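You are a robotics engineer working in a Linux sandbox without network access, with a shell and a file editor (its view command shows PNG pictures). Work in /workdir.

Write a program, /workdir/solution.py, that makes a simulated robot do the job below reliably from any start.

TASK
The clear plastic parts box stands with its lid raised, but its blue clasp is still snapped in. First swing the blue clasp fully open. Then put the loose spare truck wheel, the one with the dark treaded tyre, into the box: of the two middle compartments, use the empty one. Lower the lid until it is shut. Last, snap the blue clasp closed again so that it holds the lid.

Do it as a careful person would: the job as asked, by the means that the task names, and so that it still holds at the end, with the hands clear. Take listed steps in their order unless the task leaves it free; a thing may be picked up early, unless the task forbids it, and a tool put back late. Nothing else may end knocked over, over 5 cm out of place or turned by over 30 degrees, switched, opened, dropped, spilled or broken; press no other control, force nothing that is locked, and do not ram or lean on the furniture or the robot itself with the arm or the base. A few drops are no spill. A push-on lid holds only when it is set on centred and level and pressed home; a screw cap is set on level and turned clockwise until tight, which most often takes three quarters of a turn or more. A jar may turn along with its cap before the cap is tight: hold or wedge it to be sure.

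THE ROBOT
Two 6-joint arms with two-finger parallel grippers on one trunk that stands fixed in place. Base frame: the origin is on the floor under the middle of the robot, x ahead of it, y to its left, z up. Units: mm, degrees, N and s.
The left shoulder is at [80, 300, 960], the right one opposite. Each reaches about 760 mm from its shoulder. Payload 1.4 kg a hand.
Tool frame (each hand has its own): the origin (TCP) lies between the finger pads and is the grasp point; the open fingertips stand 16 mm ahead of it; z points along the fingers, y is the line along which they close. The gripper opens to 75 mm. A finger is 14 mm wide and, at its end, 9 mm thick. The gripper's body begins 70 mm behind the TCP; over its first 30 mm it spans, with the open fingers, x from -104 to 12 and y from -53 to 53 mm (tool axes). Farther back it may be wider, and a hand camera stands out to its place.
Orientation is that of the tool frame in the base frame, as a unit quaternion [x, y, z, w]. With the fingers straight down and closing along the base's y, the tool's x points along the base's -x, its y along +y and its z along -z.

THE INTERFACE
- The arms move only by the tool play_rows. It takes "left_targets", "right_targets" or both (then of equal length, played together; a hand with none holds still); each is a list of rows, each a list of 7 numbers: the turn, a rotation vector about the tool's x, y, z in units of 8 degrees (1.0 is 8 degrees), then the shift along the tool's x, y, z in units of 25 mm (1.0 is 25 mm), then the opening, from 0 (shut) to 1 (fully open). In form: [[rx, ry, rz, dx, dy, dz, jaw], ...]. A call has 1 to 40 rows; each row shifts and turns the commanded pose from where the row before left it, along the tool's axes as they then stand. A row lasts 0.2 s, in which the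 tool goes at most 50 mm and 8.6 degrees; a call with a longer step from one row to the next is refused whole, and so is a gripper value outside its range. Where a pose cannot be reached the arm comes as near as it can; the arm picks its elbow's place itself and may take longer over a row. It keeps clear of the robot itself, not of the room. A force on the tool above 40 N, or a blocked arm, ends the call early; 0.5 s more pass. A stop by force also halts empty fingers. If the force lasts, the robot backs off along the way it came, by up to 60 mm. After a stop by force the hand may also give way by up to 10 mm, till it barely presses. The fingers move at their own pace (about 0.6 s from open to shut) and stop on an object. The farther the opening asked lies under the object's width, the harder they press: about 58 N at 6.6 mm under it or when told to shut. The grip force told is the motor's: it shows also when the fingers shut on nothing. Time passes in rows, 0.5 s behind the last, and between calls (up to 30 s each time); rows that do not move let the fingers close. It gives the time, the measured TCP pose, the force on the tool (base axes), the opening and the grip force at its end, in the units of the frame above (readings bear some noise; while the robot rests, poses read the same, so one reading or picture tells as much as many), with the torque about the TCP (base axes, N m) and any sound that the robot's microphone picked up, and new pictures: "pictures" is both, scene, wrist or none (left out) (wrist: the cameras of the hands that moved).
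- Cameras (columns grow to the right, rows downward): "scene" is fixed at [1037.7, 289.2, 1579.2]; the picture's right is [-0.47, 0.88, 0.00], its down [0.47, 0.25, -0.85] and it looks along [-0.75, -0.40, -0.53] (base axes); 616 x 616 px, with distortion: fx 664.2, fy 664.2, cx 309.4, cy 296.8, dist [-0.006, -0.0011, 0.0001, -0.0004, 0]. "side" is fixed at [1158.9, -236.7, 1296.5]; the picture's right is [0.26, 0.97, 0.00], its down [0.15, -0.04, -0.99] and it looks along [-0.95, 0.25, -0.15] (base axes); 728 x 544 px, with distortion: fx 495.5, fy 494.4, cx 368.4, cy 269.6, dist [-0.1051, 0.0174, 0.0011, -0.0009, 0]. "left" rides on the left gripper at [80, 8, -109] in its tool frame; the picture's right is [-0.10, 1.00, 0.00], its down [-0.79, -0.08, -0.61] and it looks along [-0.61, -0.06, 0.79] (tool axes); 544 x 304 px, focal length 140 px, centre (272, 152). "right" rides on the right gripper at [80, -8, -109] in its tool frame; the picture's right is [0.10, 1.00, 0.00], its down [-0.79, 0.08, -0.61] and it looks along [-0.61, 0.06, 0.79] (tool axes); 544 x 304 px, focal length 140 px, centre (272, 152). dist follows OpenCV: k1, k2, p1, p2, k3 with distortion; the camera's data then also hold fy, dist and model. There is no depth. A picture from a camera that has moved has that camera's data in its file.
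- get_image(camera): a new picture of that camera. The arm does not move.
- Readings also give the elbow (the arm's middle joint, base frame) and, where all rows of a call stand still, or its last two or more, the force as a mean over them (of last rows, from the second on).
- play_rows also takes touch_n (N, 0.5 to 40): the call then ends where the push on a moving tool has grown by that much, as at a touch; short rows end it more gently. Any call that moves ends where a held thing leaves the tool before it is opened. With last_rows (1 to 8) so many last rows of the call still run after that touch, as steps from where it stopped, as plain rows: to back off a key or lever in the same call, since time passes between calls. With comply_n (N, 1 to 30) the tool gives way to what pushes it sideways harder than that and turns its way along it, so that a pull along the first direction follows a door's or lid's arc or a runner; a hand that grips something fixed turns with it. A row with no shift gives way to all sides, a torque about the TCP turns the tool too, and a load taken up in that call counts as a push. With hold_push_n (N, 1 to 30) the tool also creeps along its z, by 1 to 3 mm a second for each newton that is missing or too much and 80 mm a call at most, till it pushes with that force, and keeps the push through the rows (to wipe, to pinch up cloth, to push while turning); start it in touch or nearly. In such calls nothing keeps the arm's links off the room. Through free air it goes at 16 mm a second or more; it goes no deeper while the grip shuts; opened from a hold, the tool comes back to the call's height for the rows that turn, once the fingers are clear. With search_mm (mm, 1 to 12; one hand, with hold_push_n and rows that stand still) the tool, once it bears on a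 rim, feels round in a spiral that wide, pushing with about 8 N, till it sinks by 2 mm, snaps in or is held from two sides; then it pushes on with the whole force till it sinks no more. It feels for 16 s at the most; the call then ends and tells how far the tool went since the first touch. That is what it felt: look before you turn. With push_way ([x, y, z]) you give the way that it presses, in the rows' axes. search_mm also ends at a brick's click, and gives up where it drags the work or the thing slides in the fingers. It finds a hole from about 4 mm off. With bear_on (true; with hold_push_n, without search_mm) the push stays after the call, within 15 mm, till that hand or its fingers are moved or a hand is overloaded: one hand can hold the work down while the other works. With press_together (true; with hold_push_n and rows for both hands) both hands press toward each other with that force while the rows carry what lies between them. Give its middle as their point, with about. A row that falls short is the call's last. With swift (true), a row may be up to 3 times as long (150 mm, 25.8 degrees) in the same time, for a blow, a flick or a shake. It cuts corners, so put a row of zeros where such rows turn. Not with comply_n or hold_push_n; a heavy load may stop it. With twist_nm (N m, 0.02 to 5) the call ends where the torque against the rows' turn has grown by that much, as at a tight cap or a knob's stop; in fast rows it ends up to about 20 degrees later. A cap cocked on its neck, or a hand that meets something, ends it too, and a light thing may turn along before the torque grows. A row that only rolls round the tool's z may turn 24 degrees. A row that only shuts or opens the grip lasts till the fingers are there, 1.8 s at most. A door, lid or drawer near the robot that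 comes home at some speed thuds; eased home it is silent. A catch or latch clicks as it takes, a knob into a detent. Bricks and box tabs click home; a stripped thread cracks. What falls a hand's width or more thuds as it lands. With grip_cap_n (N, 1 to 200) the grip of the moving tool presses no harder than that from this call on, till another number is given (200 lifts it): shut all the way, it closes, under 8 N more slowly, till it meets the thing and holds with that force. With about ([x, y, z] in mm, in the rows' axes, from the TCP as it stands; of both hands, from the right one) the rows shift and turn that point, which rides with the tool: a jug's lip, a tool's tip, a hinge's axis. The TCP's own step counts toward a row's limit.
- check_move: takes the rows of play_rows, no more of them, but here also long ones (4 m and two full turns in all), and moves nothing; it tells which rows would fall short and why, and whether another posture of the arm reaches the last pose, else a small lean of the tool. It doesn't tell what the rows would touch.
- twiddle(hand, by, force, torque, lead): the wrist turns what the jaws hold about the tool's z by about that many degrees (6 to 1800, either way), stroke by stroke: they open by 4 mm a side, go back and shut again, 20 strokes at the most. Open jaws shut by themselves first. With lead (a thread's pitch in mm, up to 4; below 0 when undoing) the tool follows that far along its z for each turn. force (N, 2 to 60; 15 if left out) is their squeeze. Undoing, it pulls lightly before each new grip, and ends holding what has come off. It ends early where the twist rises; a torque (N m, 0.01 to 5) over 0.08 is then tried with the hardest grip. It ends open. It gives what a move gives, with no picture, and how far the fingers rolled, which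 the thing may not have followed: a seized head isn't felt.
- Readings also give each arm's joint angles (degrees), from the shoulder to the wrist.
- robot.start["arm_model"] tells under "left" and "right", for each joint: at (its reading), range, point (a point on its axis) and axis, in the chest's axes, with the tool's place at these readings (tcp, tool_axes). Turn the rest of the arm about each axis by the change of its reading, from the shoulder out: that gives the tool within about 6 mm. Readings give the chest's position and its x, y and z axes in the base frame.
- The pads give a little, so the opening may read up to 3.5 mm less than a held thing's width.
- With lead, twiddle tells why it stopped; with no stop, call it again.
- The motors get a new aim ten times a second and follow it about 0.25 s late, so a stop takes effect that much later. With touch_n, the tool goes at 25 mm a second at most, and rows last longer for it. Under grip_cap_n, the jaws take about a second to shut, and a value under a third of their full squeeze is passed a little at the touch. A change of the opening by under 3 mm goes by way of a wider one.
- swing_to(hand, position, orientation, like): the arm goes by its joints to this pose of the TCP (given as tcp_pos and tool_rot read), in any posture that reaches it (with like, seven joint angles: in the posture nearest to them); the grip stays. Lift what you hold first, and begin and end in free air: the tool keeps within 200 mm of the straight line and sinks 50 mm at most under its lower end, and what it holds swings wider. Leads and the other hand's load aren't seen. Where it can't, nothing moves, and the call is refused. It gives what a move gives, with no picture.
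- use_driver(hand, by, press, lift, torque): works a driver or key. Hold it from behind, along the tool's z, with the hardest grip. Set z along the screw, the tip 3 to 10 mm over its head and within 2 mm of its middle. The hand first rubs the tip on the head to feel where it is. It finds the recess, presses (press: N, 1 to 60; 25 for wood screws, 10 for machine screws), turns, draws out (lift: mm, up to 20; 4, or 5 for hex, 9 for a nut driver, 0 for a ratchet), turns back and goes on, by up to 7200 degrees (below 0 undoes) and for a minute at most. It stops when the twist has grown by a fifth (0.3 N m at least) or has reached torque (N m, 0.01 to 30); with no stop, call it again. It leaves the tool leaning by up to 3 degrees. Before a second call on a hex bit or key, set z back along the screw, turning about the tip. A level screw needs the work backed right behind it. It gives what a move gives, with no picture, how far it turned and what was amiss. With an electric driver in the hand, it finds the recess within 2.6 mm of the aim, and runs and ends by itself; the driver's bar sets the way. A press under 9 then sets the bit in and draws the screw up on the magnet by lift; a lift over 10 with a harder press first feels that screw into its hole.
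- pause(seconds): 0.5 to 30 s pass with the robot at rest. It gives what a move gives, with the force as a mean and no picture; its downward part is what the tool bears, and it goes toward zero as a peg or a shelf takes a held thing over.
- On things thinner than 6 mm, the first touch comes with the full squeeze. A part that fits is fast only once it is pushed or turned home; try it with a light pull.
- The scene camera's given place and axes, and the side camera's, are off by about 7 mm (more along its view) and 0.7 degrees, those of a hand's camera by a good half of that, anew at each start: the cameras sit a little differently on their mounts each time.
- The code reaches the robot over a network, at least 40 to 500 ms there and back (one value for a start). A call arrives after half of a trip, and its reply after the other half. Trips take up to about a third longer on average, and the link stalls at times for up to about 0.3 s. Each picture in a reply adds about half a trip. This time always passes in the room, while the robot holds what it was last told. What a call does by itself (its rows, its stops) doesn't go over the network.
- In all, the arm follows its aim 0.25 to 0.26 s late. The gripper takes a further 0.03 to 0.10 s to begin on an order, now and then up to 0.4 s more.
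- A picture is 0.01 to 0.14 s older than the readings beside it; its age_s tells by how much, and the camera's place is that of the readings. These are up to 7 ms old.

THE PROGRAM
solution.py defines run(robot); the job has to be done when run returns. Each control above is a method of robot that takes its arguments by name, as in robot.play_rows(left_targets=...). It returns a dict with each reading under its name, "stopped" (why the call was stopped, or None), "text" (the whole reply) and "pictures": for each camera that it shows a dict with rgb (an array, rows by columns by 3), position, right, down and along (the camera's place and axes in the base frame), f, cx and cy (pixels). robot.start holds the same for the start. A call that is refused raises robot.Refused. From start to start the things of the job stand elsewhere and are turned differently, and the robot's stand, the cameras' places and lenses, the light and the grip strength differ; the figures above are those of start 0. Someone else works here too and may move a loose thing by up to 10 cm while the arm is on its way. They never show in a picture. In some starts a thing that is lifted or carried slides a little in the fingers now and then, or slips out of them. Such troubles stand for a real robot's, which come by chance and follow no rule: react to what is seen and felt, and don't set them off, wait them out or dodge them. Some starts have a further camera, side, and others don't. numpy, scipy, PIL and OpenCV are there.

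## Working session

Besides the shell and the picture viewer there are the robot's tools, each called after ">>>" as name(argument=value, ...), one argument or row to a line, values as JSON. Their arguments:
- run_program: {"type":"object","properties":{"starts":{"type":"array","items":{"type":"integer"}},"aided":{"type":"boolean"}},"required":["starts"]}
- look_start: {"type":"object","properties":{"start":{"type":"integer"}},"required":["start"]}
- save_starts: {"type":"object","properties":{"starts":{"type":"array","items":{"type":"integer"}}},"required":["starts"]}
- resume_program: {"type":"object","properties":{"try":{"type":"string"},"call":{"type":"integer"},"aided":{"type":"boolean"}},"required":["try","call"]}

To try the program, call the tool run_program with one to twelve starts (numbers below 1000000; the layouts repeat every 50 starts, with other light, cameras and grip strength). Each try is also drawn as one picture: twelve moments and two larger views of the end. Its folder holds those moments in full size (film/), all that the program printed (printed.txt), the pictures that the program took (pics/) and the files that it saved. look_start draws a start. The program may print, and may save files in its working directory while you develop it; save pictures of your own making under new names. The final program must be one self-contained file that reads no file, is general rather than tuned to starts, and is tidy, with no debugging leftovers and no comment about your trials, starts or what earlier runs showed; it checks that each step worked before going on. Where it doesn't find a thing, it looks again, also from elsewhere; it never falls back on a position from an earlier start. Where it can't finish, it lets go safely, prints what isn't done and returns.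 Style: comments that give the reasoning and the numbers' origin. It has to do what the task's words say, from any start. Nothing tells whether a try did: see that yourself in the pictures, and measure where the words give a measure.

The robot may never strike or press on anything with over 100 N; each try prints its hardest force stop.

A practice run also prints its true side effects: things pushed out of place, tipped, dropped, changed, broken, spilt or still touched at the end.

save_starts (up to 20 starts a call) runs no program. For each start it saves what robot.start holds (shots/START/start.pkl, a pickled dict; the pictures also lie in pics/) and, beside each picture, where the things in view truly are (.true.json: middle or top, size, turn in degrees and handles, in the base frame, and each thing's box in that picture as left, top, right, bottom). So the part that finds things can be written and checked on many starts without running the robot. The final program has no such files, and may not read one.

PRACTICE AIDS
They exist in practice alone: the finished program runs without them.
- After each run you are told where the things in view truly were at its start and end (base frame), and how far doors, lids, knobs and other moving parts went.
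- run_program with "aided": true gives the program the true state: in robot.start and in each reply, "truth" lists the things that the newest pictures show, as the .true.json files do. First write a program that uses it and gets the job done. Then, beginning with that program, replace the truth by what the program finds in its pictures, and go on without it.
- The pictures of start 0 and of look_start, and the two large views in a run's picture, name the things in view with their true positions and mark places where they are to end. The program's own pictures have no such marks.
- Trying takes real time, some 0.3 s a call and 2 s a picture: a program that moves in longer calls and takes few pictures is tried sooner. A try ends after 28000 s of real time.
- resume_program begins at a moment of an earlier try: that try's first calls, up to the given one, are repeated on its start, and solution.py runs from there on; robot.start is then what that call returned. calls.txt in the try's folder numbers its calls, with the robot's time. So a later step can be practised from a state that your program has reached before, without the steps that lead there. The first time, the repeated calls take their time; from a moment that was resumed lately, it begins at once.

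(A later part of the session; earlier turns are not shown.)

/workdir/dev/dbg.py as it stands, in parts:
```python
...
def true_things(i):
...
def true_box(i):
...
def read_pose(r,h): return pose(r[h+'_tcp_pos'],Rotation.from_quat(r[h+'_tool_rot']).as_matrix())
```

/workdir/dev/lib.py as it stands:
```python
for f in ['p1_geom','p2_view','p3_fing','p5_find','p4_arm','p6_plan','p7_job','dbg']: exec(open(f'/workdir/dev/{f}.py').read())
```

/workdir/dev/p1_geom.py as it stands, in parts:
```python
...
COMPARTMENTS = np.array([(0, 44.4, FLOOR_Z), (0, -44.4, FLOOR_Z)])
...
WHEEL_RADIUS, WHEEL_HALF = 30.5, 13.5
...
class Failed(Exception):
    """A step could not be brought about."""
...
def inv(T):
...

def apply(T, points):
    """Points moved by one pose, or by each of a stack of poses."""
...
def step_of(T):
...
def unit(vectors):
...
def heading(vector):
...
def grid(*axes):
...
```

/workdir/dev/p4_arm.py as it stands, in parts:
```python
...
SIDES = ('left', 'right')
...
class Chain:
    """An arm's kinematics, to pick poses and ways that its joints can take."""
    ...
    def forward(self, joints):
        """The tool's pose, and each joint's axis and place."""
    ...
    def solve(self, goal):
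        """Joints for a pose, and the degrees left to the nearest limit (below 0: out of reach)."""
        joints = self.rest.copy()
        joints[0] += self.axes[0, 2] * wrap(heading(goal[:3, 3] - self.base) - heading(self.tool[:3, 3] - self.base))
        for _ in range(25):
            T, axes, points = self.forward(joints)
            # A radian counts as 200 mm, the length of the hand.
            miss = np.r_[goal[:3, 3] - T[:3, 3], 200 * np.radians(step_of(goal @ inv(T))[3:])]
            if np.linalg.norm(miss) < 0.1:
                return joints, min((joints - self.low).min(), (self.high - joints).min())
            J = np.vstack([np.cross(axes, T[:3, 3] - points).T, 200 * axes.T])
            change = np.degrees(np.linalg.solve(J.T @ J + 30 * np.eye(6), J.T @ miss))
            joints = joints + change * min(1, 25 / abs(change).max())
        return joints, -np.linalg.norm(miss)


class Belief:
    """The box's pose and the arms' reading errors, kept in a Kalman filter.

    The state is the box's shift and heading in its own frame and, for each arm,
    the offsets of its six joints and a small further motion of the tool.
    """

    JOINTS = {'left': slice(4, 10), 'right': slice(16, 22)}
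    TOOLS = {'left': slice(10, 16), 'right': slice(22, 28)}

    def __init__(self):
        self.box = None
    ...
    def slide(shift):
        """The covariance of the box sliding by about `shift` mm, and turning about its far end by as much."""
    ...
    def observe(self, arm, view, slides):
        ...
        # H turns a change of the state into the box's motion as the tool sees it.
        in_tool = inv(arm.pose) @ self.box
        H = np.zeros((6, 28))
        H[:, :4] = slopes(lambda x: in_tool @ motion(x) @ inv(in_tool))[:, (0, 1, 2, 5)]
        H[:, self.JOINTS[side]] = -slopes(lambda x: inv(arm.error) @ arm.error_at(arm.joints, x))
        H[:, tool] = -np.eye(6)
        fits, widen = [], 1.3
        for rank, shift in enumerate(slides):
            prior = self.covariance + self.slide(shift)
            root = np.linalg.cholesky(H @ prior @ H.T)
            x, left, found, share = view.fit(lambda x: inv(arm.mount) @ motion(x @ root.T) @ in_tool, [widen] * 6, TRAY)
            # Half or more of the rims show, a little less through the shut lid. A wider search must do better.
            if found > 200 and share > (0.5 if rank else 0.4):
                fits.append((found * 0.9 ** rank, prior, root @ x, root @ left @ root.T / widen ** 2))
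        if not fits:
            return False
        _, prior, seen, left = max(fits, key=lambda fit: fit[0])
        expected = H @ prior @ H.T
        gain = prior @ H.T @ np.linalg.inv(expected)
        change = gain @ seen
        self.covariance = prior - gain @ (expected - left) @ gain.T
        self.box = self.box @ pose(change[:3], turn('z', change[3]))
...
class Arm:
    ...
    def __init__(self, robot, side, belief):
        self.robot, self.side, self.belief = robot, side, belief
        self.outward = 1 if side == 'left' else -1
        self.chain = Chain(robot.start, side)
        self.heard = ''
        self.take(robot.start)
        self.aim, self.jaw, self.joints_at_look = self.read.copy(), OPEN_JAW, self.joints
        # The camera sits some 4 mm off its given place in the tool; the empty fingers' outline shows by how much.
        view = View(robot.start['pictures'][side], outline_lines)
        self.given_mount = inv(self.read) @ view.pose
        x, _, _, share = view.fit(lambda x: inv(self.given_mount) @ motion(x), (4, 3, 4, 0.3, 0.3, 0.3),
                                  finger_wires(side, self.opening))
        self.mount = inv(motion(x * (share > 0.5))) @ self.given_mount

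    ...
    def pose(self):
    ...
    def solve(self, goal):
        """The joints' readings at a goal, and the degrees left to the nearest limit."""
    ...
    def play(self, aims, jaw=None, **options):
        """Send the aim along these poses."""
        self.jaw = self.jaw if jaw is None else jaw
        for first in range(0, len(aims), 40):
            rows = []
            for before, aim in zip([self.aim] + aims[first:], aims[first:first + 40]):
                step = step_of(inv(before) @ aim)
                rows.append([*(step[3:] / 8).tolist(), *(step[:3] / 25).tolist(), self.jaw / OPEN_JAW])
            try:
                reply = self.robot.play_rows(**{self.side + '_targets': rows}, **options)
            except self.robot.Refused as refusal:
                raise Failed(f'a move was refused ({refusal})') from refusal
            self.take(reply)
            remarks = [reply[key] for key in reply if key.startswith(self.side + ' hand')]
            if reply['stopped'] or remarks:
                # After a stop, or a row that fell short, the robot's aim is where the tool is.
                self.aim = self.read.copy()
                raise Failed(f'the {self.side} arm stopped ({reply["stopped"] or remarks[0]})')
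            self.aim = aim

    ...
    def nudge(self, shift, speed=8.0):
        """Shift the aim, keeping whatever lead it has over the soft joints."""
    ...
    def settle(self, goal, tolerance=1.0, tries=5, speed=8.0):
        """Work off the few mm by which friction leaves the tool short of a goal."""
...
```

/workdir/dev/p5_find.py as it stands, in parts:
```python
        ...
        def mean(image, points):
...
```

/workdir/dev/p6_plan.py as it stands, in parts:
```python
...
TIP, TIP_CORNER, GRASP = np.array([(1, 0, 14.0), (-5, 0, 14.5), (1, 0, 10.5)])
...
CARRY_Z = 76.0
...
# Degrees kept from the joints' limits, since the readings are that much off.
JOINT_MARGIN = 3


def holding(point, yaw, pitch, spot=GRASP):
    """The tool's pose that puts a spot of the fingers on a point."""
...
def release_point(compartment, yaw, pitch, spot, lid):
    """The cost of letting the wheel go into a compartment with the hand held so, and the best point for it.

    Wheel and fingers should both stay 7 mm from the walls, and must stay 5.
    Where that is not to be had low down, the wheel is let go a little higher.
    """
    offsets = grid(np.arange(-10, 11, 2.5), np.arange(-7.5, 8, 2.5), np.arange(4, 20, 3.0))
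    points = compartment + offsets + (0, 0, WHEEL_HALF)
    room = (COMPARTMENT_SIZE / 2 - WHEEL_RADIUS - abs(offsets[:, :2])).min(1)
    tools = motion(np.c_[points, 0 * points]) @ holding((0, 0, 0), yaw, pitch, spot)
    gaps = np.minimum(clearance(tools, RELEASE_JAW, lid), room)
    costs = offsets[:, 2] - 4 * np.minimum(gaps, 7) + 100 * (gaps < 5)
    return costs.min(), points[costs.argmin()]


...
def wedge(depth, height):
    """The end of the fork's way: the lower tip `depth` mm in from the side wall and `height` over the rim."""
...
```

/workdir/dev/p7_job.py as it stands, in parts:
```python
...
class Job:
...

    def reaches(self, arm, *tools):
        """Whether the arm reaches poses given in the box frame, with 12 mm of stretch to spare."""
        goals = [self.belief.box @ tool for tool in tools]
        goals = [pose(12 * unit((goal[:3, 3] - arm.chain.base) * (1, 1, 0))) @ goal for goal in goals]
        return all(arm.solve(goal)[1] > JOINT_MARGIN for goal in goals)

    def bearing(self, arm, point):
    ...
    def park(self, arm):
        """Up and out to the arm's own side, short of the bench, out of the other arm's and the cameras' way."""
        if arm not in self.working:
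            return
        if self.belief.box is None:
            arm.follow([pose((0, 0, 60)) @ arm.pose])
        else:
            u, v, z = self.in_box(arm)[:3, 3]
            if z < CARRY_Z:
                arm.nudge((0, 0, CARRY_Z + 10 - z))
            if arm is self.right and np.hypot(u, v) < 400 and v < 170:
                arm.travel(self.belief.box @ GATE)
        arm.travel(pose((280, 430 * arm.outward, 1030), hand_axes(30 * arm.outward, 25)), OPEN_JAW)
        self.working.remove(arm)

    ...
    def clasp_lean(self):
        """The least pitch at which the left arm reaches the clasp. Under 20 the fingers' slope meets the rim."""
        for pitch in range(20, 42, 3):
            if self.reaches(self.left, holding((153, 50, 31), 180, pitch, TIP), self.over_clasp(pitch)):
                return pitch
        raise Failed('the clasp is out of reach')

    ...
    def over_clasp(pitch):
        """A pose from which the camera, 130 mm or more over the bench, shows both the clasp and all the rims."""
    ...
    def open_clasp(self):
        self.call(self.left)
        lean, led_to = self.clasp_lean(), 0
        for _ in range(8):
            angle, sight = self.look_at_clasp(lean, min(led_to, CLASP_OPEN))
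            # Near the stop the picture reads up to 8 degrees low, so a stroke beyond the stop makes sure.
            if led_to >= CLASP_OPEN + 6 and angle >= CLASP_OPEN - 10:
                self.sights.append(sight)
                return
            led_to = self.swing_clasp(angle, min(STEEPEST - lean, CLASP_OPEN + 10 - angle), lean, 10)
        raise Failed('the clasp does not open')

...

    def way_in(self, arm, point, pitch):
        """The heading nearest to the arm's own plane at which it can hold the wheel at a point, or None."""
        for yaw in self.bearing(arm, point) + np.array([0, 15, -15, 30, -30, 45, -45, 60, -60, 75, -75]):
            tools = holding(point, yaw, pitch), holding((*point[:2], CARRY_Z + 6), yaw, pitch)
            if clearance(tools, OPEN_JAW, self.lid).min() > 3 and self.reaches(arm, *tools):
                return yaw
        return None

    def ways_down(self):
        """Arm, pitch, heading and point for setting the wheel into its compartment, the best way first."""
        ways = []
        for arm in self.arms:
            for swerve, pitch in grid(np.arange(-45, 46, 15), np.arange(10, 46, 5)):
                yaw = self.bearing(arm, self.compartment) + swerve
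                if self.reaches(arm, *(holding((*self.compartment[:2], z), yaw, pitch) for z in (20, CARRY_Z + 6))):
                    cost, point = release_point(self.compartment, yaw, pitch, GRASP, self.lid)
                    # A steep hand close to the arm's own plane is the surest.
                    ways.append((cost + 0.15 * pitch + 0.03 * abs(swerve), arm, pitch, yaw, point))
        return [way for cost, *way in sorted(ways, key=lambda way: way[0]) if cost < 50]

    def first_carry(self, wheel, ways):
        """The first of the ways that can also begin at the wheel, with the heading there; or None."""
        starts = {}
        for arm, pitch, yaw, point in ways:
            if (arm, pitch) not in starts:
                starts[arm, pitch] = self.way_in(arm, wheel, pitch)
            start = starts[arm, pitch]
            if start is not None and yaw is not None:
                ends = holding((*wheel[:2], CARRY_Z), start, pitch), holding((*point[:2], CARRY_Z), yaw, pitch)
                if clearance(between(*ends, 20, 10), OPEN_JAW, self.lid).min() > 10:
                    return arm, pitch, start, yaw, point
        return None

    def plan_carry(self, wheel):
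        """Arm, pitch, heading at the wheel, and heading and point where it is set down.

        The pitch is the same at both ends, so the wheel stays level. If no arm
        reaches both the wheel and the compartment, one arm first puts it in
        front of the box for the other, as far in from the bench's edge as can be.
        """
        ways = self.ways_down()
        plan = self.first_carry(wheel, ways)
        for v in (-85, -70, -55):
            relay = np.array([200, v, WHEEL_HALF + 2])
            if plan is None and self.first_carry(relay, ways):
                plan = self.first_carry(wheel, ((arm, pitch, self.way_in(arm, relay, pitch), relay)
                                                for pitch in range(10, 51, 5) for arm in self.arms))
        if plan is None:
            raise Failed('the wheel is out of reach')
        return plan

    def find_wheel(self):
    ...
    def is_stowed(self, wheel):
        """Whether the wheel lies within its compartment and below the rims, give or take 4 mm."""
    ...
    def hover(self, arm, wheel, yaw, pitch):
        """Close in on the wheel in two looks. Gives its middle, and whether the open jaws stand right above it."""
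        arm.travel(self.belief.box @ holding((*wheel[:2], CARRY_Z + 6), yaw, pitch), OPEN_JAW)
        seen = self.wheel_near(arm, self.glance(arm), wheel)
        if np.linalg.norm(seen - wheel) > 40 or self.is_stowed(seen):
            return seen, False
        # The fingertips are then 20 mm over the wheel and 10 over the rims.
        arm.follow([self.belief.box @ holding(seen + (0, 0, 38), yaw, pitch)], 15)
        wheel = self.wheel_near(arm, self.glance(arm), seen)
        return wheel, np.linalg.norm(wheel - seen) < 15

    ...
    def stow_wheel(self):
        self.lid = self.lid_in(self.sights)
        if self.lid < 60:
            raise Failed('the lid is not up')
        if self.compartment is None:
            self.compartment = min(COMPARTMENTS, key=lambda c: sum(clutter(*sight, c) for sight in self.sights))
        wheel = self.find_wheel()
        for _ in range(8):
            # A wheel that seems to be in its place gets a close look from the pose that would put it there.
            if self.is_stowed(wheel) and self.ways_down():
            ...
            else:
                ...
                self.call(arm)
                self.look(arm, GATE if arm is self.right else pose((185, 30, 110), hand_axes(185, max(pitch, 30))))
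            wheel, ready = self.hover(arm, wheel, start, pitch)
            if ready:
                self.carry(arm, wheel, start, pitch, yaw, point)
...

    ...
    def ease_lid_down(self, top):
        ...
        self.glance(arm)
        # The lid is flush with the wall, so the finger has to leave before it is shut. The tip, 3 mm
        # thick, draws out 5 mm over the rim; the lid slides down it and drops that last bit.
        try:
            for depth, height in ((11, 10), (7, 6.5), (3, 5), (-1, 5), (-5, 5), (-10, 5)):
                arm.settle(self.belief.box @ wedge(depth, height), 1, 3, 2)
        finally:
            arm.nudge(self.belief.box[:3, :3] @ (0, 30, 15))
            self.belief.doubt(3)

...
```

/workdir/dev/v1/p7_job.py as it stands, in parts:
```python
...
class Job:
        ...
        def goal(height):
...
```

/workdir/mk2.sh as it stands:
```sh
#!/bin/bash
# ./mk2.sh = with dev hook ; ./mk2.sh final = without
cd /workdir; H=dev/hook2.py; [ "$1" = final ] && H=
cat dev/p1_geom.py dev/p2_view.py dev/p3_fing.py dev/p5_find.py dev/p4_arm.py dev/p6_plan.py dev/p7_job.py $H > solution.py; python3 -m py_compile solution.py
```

View /workdir/tmp/o.png

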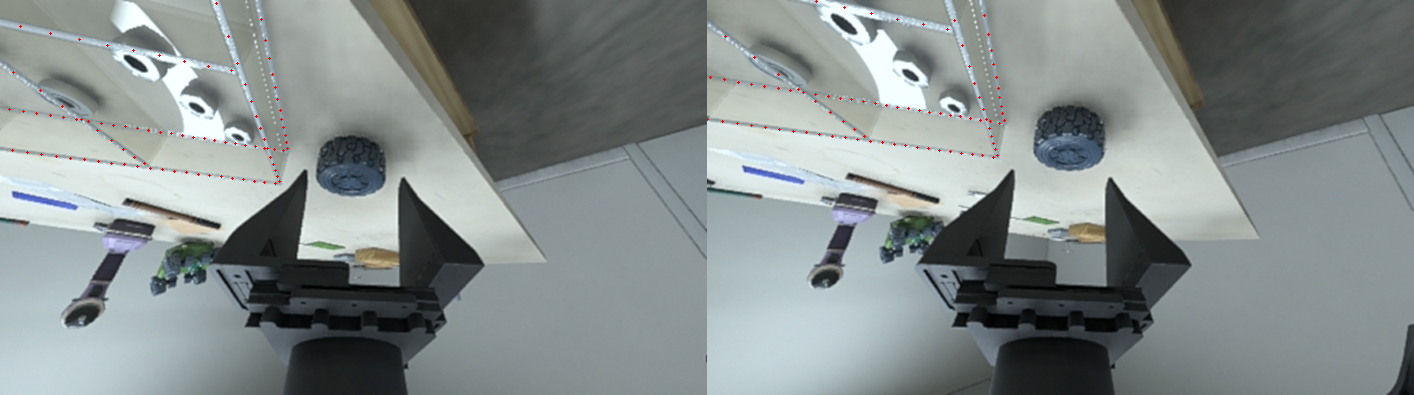

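```bash
cd /workdir && cat > tmp/m3.py <<'E'
exec(open('dev/lib.py').read())
# wrist reserve (mm) for radial heading
def spare(C,p,pitch,z=82):
    yaw=heading(p-C.base);T=holding((p[0],p[1],860+z),yaw,pitch);w=apply(T@inv(C.tool),C.points[3]*1.0)
    d=unit((p-C.base)*(1,1,0));sh=C.base*(1,1,0)+20*d+(0,0,960)
    # wrist-pitch joint: 84 mm above the roll joint along the tool
    return 516.3-np.linalg.norm(w-sh)
rows=[]
for i in range(50):
    s=pickle.load(open(f'shots/{i}/start.pkl','rb'));L,R=Chain(s,'left'),Chain(s,'right');B=true_box(i);T=true_things(i)
    if 'spare truck wheel' not in T: continue
    w=np.array(T['spare truck wheel']['centre']);c=apply(B,COMPARTMENTS[0])
    need=lambda C,p,sp:next((a for a in range(0,75,1) if spare(C,p,a)>sp),99)
    rows.append((i,*B[:2,3].astype(int),'w',*w[:2].astype(int),'L',need(L,w,25),'R',need(R,w,25),'comp L',need(L,c,25),'R',need(R,c,25),'relay R',need(R,apply(B,(200,-55,0)),25),need(R,apply(B,(200,-85,0)),25),'clasp',need(L,apply(B,(165,50,0)),25)))
for r in sorted(rows,key=lambda r:-min(max(r[7],r[12-1]),max(r[9],r[13])))[:24]: print(*r)
print(max(r[7] for r in rows),max(r[-1] for r in rows))
E
python3 tmp/m3.py
```

```text
9 580 -150 w 671 103 L 51 R 99 comp L 59 R 21 relay R 37 43 clasp 24
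40 580 -183 w 515 189 L 15 R 57 comp L 65 R 20 relay R 33 39 clasp 29
36 580 -169 w 524 177 L 17 R 56 comp L 62 R 20 relay R 35 41 clasp 27
25 530 -173 w 567 162 L 27 R 61 comp L 54 R 9 relay R 26 32 clasp 20
48 580 -121 w 605 266 L 31 R 99 comp L 54 R 23 relay R 41 47 clasp 21
11 530 -159 w 623 80 L 43 R 59 comp L 52 R 10 relay R 28 34 clasp 18
1 580 -95 w 629 162 L 39 R 99 comp L 50 R 25 relay R 44 51 clasp 17
17 580 -52 w 692 197 L 50 R 99 comp L 44 R 28 relay R 51 57 clasp 12
35 530 -189 w 574 68 L 34 R 49 comp L 57 R 9 relay R 24 30 clasp 23
49 580 -37 w 694 255 L 49 R 99 comp L 42 R 29 relay R 53 60 clasp 10
3 580 -80 w 671 255 L 44 R 99 comp L 48 R 26 relay R 46 53 clasp 16
27 530 -135 w 651 172 L 43 R 99 comp L 48 R 12 relay R 31 37 clasp 15
32 580 -72 w 629 262 L 36 R 99 comp L 47 R 26 relay R 48 54 clasp 15
10 530 -121 w 585 260 L 27 R 99 comp L 46 R 13 relay R 33 39 clasp 12
26 530 -163 w 499 141 L 14 R 46 comp L 53 R 10 relay R 28 34 clasp 19
22 580 -56 w 538 197 L 19 R 62 comp L 45 R 28 relay R 50 57 clasp 13
34 583 -50 w 528 257 L 15 R 73 comp L 44 R 29 relay R 51 58 clasp 13
8 576 -50 w 519 243 L 13 R 68 comp L 43 R 27 relay R 50 57 clasp 11
28 480 -147 w 423 209 L 0 R 47 comp L 43 R 0 relay R 22 28 clasp 9
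33 580 -47 w 602 282 L 30 R 99 comp L 43 R 28 relay R 51 58 clasp 12
0 480 -141 w 474 175 L 7 R 48 comp L 42 R 0 relay R 23 29 clasp 8
2 580 -33 w 626 257 L 35 R 99 comp L 42 R 30 relay R 54 61 clasp 10
30 530 -97 w 559 168 L 25 R 61 comp L 42 R 15 relay R 36 42 clasp 9
43 530 -93 w 550 187 L 22 R 62 comp L 42 R 15 relay R 37 43 clasp 8
51 30
```

```bash
cd /workdir && python3 - <<'E'
exec(open('/workdir/dev/lib.py').read())
for run in ('013_start25','013_start4','013_start1'):
    L=pickle.load(open(f'/workdir/runs/{run}/log.pkl','rb'))
    for h in SIDES:
        C=Chain(L[0],h);D=np.array([step_of(inv(C.forward(np.array(r[h+'_joint angles'])[C.used])[0])@read_pose(r,h)) for r in L if h+'_tcp_pos' in r])
        print(run,h,D[0],D.mean(0),D.std(0),abs(D).max(0))
E
```

```text
013_start25 left [ 0.1 -0.2 -0.3  0.   0.   0.2] [-0.   0.1 -0.1  0.   0.   0. ] [0.3 0.3 0.2 0.1 0.1 0.1] [1.  0.7 0.8 0.2 0.2 0.2]
013_start25 right [-0.   0.3 -0.1 -0.  -0.1 -0.1] [-0.  0.  0. -0.  0.  0.] [0.2 0.2 0.2 0.1 0.1 0.1] [0.6 0.7 0.5 0.2 0.2 0.1]
013_start4 left [ 0.4 -0.   0.5 -0.1  0.1  0.1] [ 0.1 -0.1  0.  -0.  -0.   0. ] [0.3 0.2 0.2 0.1 0.1 0.1] [0.9 0.8 0.5 0.2 0.2 0.1]
013_start4 right [-0.4  0.2 -0.  -0.  -0.1 -0.1] [ 0.   0.  -0.   0.  -0.1 -0. ] [0.3 0.2 0.2 0.  0.1 0.1] [0.8 0.6 0.4 0.1 0.2 0.1]
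013_start1 left [-0.3 -0.3 -0.3 -0.  -0.2  0. ] [-0.1  0.   0.1  0.   0.   0. ] [0.3 0.2 0.2 0.  0.1 0.1] [0.8 0.7 0.7 0.1 0.2 0.1]
013_start1 right [-0.1  0.3 -0.3 -0.1 -0.  -0. ] [-0. -0.  0.  0. -0. -0.] [0.3 0.2 0.2 0.1 0.1 0.1] [0.8 0.8 0.6 0.2 0.2 0.2]
```

```bash
cd /workdir && python3 - <<'E'
def sub(p,*pairs):
    s=open(p).read()
    for a,b in pairs:
        assert s.count(a)==1,(p,a,s.count(a));s=s.replace(a,b)
    open(p,'w').write(s)
open('dev/sub.py','w').write('''def sub(p,*pairs):
    s=open(p).read()
    for a,b in pairs:
        assert s.count(a)==1,(p,a,s.count(a));s=s.replace(a,b)
    open(p,'w').write(s)
''')
sub('dev/p4_arm.py',
('''        return joints, -np.linalg.norm(miss)
''','''        return joints, -np.linalg.norm(miss)

    def outward(self, tool, distance):
        """A pose moved level, straight away from the shoulder."""
        return pose(distance * unit((tool[:3, 3] - self.base) * (1, 1, 0))) @ tool

    def bent(self, tool):
        """The pose, drawn in if need be. The elbow is straight at 14 degrees, and flops within 12 of that."""
        for _ in range(10):
            if self.solve(tool)[0][2] > 26:
                break
            tool = self.outward(tool, -2)
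        return tool
'''),
('''        self.jaw = self.jaw if jaw is None else jaw
''','''        self.jaw = self.jaw if jaw is None else jaw
        aims = [self.chain.bent(aim) for aim in aims]
'''),
("self.outward = 1 if side == 'left' else -1","self.sign = 1 if side == 'left' else -1"),
('''            prior = self.covariance + self.slide(shift)
''','''            prior = self.covariance + self.slide(shift)
            if rank:
                # The play in a joint may also have gone over to its other side.
                prior[tool, tool] += np.diag([5.0] * 3 + [1.3] * 3) ** 2
'''),
("fits.append((found * 0.9 ** rank, prior,","fits.append((found * 0.93 ** rank - 3 * x @ x, prior,"))
s=open('dev/p7_job.py').read().replace('arm.outward','arm.sign');open('dev/p7_job.py','w').write(s)
sub('dev/p6_plan.py',
('''JOINT_MARGIN = 3
''','''JOINT_MARGIN = 3
# The mm of stretch that an arm is to keep in reserve: enough for all errors if it can be had, else less.
SPARES = (28, 15, 5)
'''),("np.arange(4, 20, 3.0))","np.arange(4, 23, 3.0))"))
sub('dev/p7_job.py',
('''    def reaches(self, arm, *tools):
        """Whether the arm reaches poses given in the box frame, with 12 mm of stretch to spare."""
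        goals = [self.belief.box @ tool for tool in tools]
        goals = [pose(12 * unit((goal[:3, 3] - arm.chain.base) * (1, 1, 0))) @ goal for goal in goals]
        return all(arm.solve(goal)[1] > JOINT_MARGIN for goal in goals)
''','''    def reaches(self, arm, tools, spare):
        """Whether the arm reaches poses given in the box frame, with some mm of stretch to spare."""
        return all(arm.solve(arm.chain.outward(self.belief.box @ tool, spare))[1] > JOINT_MARGIN for tool in tools)
'''),
('''        for pitch in range(20, 42, 3):
            if self.reaches(self.left, holding((153, 50, 31), 180, pitch, TIP), self.over_clasp(pitch)):
''','''        for spare, pitch in grid(SPARES, range(20, 42, 3)):
            if self.reaches(self.left, (holding((153, 50, 31), 180, pitch, TIP), self.over_clasp(pitch)), spare):
'''),
("def way_in(self, arm, point, pitch):","def way_in(self, arm, point, pitch, spare):"),
("self.reaches(arm, *tools):","self.reaches(arm, tools, spare):"),
("def ways_down(self):","def ways_down(self, spare):"),
("np.arange(10, 46, 5)):","np.arange(10, 51, 5)):"),
("if self.reaches(arm, *(holding((*self.compartment[:2], z), yaw, pitch) for z in (20, CARRY_Z + 6))):",
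 "tools = [holding((*self.compartment[:2], z), yaw, pitch) for z in (20, CARRY_Z + 6)]\n                if self.reaches(arm, tools, spare):"),
("def first_carry(self, wheel, ways):","def first_carry(self, wheel, ways, spare):"),
("self.way_in(arm, wheel, pitch)","self.way_in(arm, wheel, pitch, spare)"),
('''        ways = self.ways_down()
        plan = self.first_carry(wheel, ways)
        for v in (-85, -70, -55):
            relay = np.array([200, v, WHEEL_HALF + 2])
            if plan is None and self.first_carry(relay, ways):
                plan = self.first_carry(wheel, ((arm, pitch, self.way_in(arm, relay, pitch), relay)
                                                for pitch in range(10, 51, 5) for arm in self.arms))
        if plan is None:
            raise Failed('the wheel is out of reach')
        return plan
''','''        for spare in SPARES:
            ways = self.ways_down(spare)
            plan = self.first_carry(wheel, ways, spare)
            for v in (-85, -70, -55):
                relay = np.array([200, v, WHEEL_HALF + 2])
                if plan is None and self.first_carry(relay, ways, spare):
                    halfway = ((arm, pitch, self.way_in(arm, relay, pitch, spare), relay)
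                               for pitch in range(10, 51, 5) for arm in self.arms)
                    plan = self.first_carry(wheel, halfway, spare)
            if plan is not None:
                return plan
        raise Failed('the wheel is out of reach')
'''),
("np.linalg.norm(seen - wheel) > 40","np.linalg.norm(seen - wheel) > 15"),
('''        for _ in range(8):
            # A wheel that seems to be in its place gets a close look from the pose that would put it there.
            if self.is_stowed(wheel) and self.ways_down():
                arm, pitch, start, point = self.ways_down()[0]
                yaw = start
            else:
                arm, pitch, start, yaw, point = self.plan_carry(wheel)
''','''        for _ in range(10):
            # A wheel that seems to be in its place already gets a close look from straight above it.
            arm, pitch, start, yaw, point = self.plan_carry(wheel + (0, 0, 30 * self.is_stowed(wheel)))
'''),
('''max(pitch, 30))))
''','''max(pitch, 30))))
                continue
'''),
('''        # The lid is flush with the wall, so the finger has to leave before it is shut. The tip, 3 mm
        # thick, draws out 5 mm over the rim; the lid slides down it and drops that last bit.
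        try:
            for depth, height in ((11, 10), (7, 6.5), (3, 5), (-1, 5), (-5, 5), (-10, 5)):
                arm.settle(self.belief.box @ wedge(depth, height), 1, 3, 2)
        finally:
            arm.nudge(self.belief.box[:3, :3] @ (0, 30, 15))
''','''        # The lid is flush with the wall, so the finger has to leave before it is shut: the lid slides
        # down the tip and drops the last 7 mm. A touch of the rim would drag the box along, and the
        # slanting tip, 9 mm thick, reaches 7 mm lower; this way keeps it 4 mm clear.
        arm.heard = ''
        try:
            for depth, height in ((10, 12), (7, 11), (4, 9.5), (1, 7.5), (-2, 7), (-6, 7), (-10, 7)):
                if not arm.heard:
                    arm.settle(self.belief.box @ wedge(depth, height), 1.2, 2, 2)
        finally:
            arm.nudge(self.belief.box[:3, :3] @ (0, 8, 8), 3)
            arm.nudge(self.belief.box[:3, :3] @ (0, 22, 10))
'''))
E
./mk2.sh; sed -i 's/^    print(i,s.B.*/    print(i,s.B[:2,3],j.clasp_lean(),plans,res,round(time.time()-t))/' tmp/sim.py
(python3 tmp/sim.py $(seq 0 24) > tmp/sa.txt 2>&1 &  python3 tmp/sim.py $(seq 25 49) > tmp/sb.txt 2>&1; wait); cat tmp/sa.txt tmp/sb.txt | grep '^[0-9]' | awk '/p50|p45|p40|, |reach/' | cut -c1-110; grep -hv '^[0-9]' tmp/sa.txt tmp/sb.txt | sort | awk '$3<14 || $6<5'
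```

```text
0 [ 480. -141.] 20 ['r p50 y-132 [-7.5 39.4 33. ]']  7
1 [580. -95.] 20 ['l p40 y-144 [200.  -70.   15.5]', 'r p50 y-131 [-7.5 39.4 33. ]']  19
2 [580. -33.] 20 ['l p50 y-128 [-5.  39.4 33. ]']  6
3 [580. -80.] 20 ['l p50 y-147 [-7.5 39.4 39. ]']  6
6 [ 480. -115.] 20 ['l p50 y-126 [-5.  39.4 33. ]']  9
7 [530. -81.] 20 ['l p45 y-135 [-7.5 39.4 30. ]']  8
8 [576. -50.] 20 ['l p50 y-130 [-7.5 39.4 33. ]']  6
9 [ 580. -150.] 23 ['l p50 y-148 [200.  -85.   15.5]', 'r p45 y-122 [-5.  39.4 30. ]']  41
10 [ 530. -121.] 20 ['l p30 y-147 [200.  -85.   15.5]', 'r p40 y-57 [ 5.  39.4 27. ]']  13
11 [ 530. -159.] 20 ['l p45 y-151 [200.  -85.   15.5]', 'r p35 y-122 [-5.  39.4 24. ]']  14
12 [530. -51.] 20 ['l p40 y-133 [-7.5 39.4 30. ]']  6
13 [530.  70.] 20 ['l p40 y-122 [-5.  39.4 27. ]']  5
16 [ 530. -195.] 23 ['r p40 y-126 [-5.  39.4 27. ]']  6
17 [580. -52.] 20 ['l p50 y-130 [-7.5 39.4 33. ]']  29
18 [530. -44.] 20 ['l p40 y-132 [-7.5 39.4 27. ]']  6
19 [580.  11.] 20 ['l p45 y-125 [-5.  39.4 30. ]']  5
20 [ 530. -174.] 20 ['r p40 y-124 [-5.  39.4 27. ]']  6
22 [580. -56.] 20 ['l p50 y-130 [-7.5 39.4 33. ]']  6
25 [ 530. -173.] 20 ['l p30 y-153 [200.  -85.   15.5]', 'r p35 y-124 [-5.  39.4 24. ]']  17
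26 [ 530. -163.] 20 ['r p50 y-122 [-5.  39.4 33. ]']  8
27 [ 530. -135.] 20 ['l p45 y-149 [200.  -85.   15.5]', 'r p40 y-119 [-5.  39.4 27. ]']  19
28 [ 480. -147.] 20 ['r p50 y-133 [-7.5 39.4 33. ]']  8
30 [530. -97.] 20 ['l p50 y-136 [-7.5 39.4 33. ]']  9
32 [580. -72.] 20 ['l p50 y-146 [-7.5 39.4 39. ]']  6
33 [580. -47.] 20 ['l p50 y-130 [-7.5 39.4 33. ]']  6
34 [583. -50.] 20 ['l p50 y-130 [-7.5 39.4 33. ]']  7
35 [ 530. -189.] 23 ['r p50 y-126 [-5.  39.4 33. ]']  7
36 [ 580. -169.] 26 ['l p35 y-150 [200.  -85.   15.5]', 'r p45 y-124 [-5.  39.4 30. ]']  14
37 [530. -88.] 20 ['l p50 y-136 [-7.5 39.4 33. ]']  6
38 [530. -84.] 20 ['l p45 y-135 [-7.5 39.4 30. ]']  6
39 [530. -58.] 20 ['l p45 y-133 [-7.5 39.4 30. ]']  6
40 [ 580. -183.] 29 ['l p35 y-151 [200.  -85.   15.5]', 'r p40 y-126 [-5.  39.4 27. ]']  14
41 [530. -13.] 20 ['l p40 y-130 [-5.  39.4 27. ]']  6
43 [530. -93.] 20 ['l p50 y-136 [-7.5 39.4 33. ]']  6
45 [530. -24.] 20 ['l p40 y-131 [-7.5 39.4 27. ]']  7
46 [ 530. -237.] 29 ['r p40 y-132 [-7.5 39.4 27. ]']  7
47 [562.   0.] 20 ['l p40 y-127 [-5.  39.4 27. ]']  5
48 [ 580. -121.] 20 ['l p35 y-145 [200.  -85.   15.5]', 'r p50 y-119 [-5.  39.4 33. ]']  14
49 [580. -37.] 20 ['l p50 y-129 [-5.  39.4 33. ]']  6
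carry.lowerr margin 48 (24) clear 4 (21)
ease_lid_down.lead_lidr margin 26 (46) clear 0 (25)
ease_lid_down.lead_lidr margin 32 (24) clear 0 (0)
open_clasp.swing_claspl margin 23 (48) clear -1 (29)
open_clasp.swing_claspl margin 24 (20) clear -1 (0)
park.travell margin 13 (37) clear 38 (29)
park.travell margin 13 (6) clear 40 (3)
parkl margin 13 (37) clear 31 (48)
parkl margin 13 (6) clear 31 (24)
snap_clasp.push_claspl margin 34 (15) clear 0 (0)
snap_clasp.push_claspl margin 41 (31) clear 0 (25)
snap_clasp.swing_claspl margin 20 (48) clear 0 (25)
snap_clasp.swing_claspl margin 21 (20) clear 0 (0)
stow_wheel.carryr margin 39 (24) clear 4 (21)
```

```bash
cd /workdir && python3 - <<'E'
exec(open('dev/sub.py').read())
sub('dev/p6_plan.py',("SPARES = (28, 15, 5)","SPARES = (25, 15, 5)"))
sub('dev/p7_job.py',
("def ways_down(self, spare):","def ways_down(self, spare, steepest):"),
("np.arange(10, 51, 5)):","np.arange(10, steepest + 1, 5)):"),
('''        for spare in SPARES:
            ways = self.ways_down(spare)
''','''        # At a pitch of 50 the camera only just clears the bench, so that comes late.
        for spare, steepest in zip(np.repeat(SPARES, (1, 2, 1)), (45, 45, 50, 50)):
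            ways = self.ways_down(spare, steepest)
'''),
("for pitch in range(10, 51, 5) for arm","for pitch in range(10, steepest + 1, 5) for arm"))
E
./mk2.sh; (python3 tmp/sim.py 1 3 9 17 0 2 > tmp/sa.txt 2>&1 &  python3 tmp/sim.py 48 49 32 35 26 8 > tmp/sb.txt 2>&1; wait); cat tmp/sa.txt tmp/sb.txt | grep '^[0-9]'; cat > dev/res.py <<'E'
E
```

```text
1 [580. -95.] 20 ['l p40 y-145 [200.  -55.   15.5]', 'r p45 y-131 [-7.5 39.4 30. ]']  16
3 [580. -80.] 20 ['l p45 y-162 [-7.5 41.9 39. ]']  10
9 [ 580. -150.] 23 ['l p50 y-148 [200.  -85.   15.5]', 'r p45 y-122 [-5.  39.4 30. ]']  58
17 [580. -52.] 20 ['l p50 y-130 [-7.5 39.4 33. ]']  49
0 [ 480. -141.] 20 ['l p45 y-158 [-7.5 41.9 39. ]']  8
2 [580. -33.] 20 ['l p45 y-143 [-7.5 41.9 36. ]']  6
48 [ 580. -121.] 20 ['l p30 y-146 [200.  -70.   15.5]', 'r p45 y-119 [-5.  39.4 30. ]']  15
49 [580. -37.] 20 ['l p50 y-129 [-5.  39.4 33. ]']  42
32 [580. -72.] 20 ['l p45 y-146 [-7.5 41.9 36. ]']  13
35 [ 530. -189.] 20 ['l p35 y-154 [200.  -85.   15.5]', 'r p30 y-126 [-5.  39.4 21. ]']  17
26 [ 530. -163.] 20 ['l p25 y-152 [200.  -85.   15.5]', 'r p35 y-122 [-5.  39.4 24. ]']  13
8 [576. -50.] 20 ['l p45 y-145 [-7.5 41.9 36. ]']  6
```

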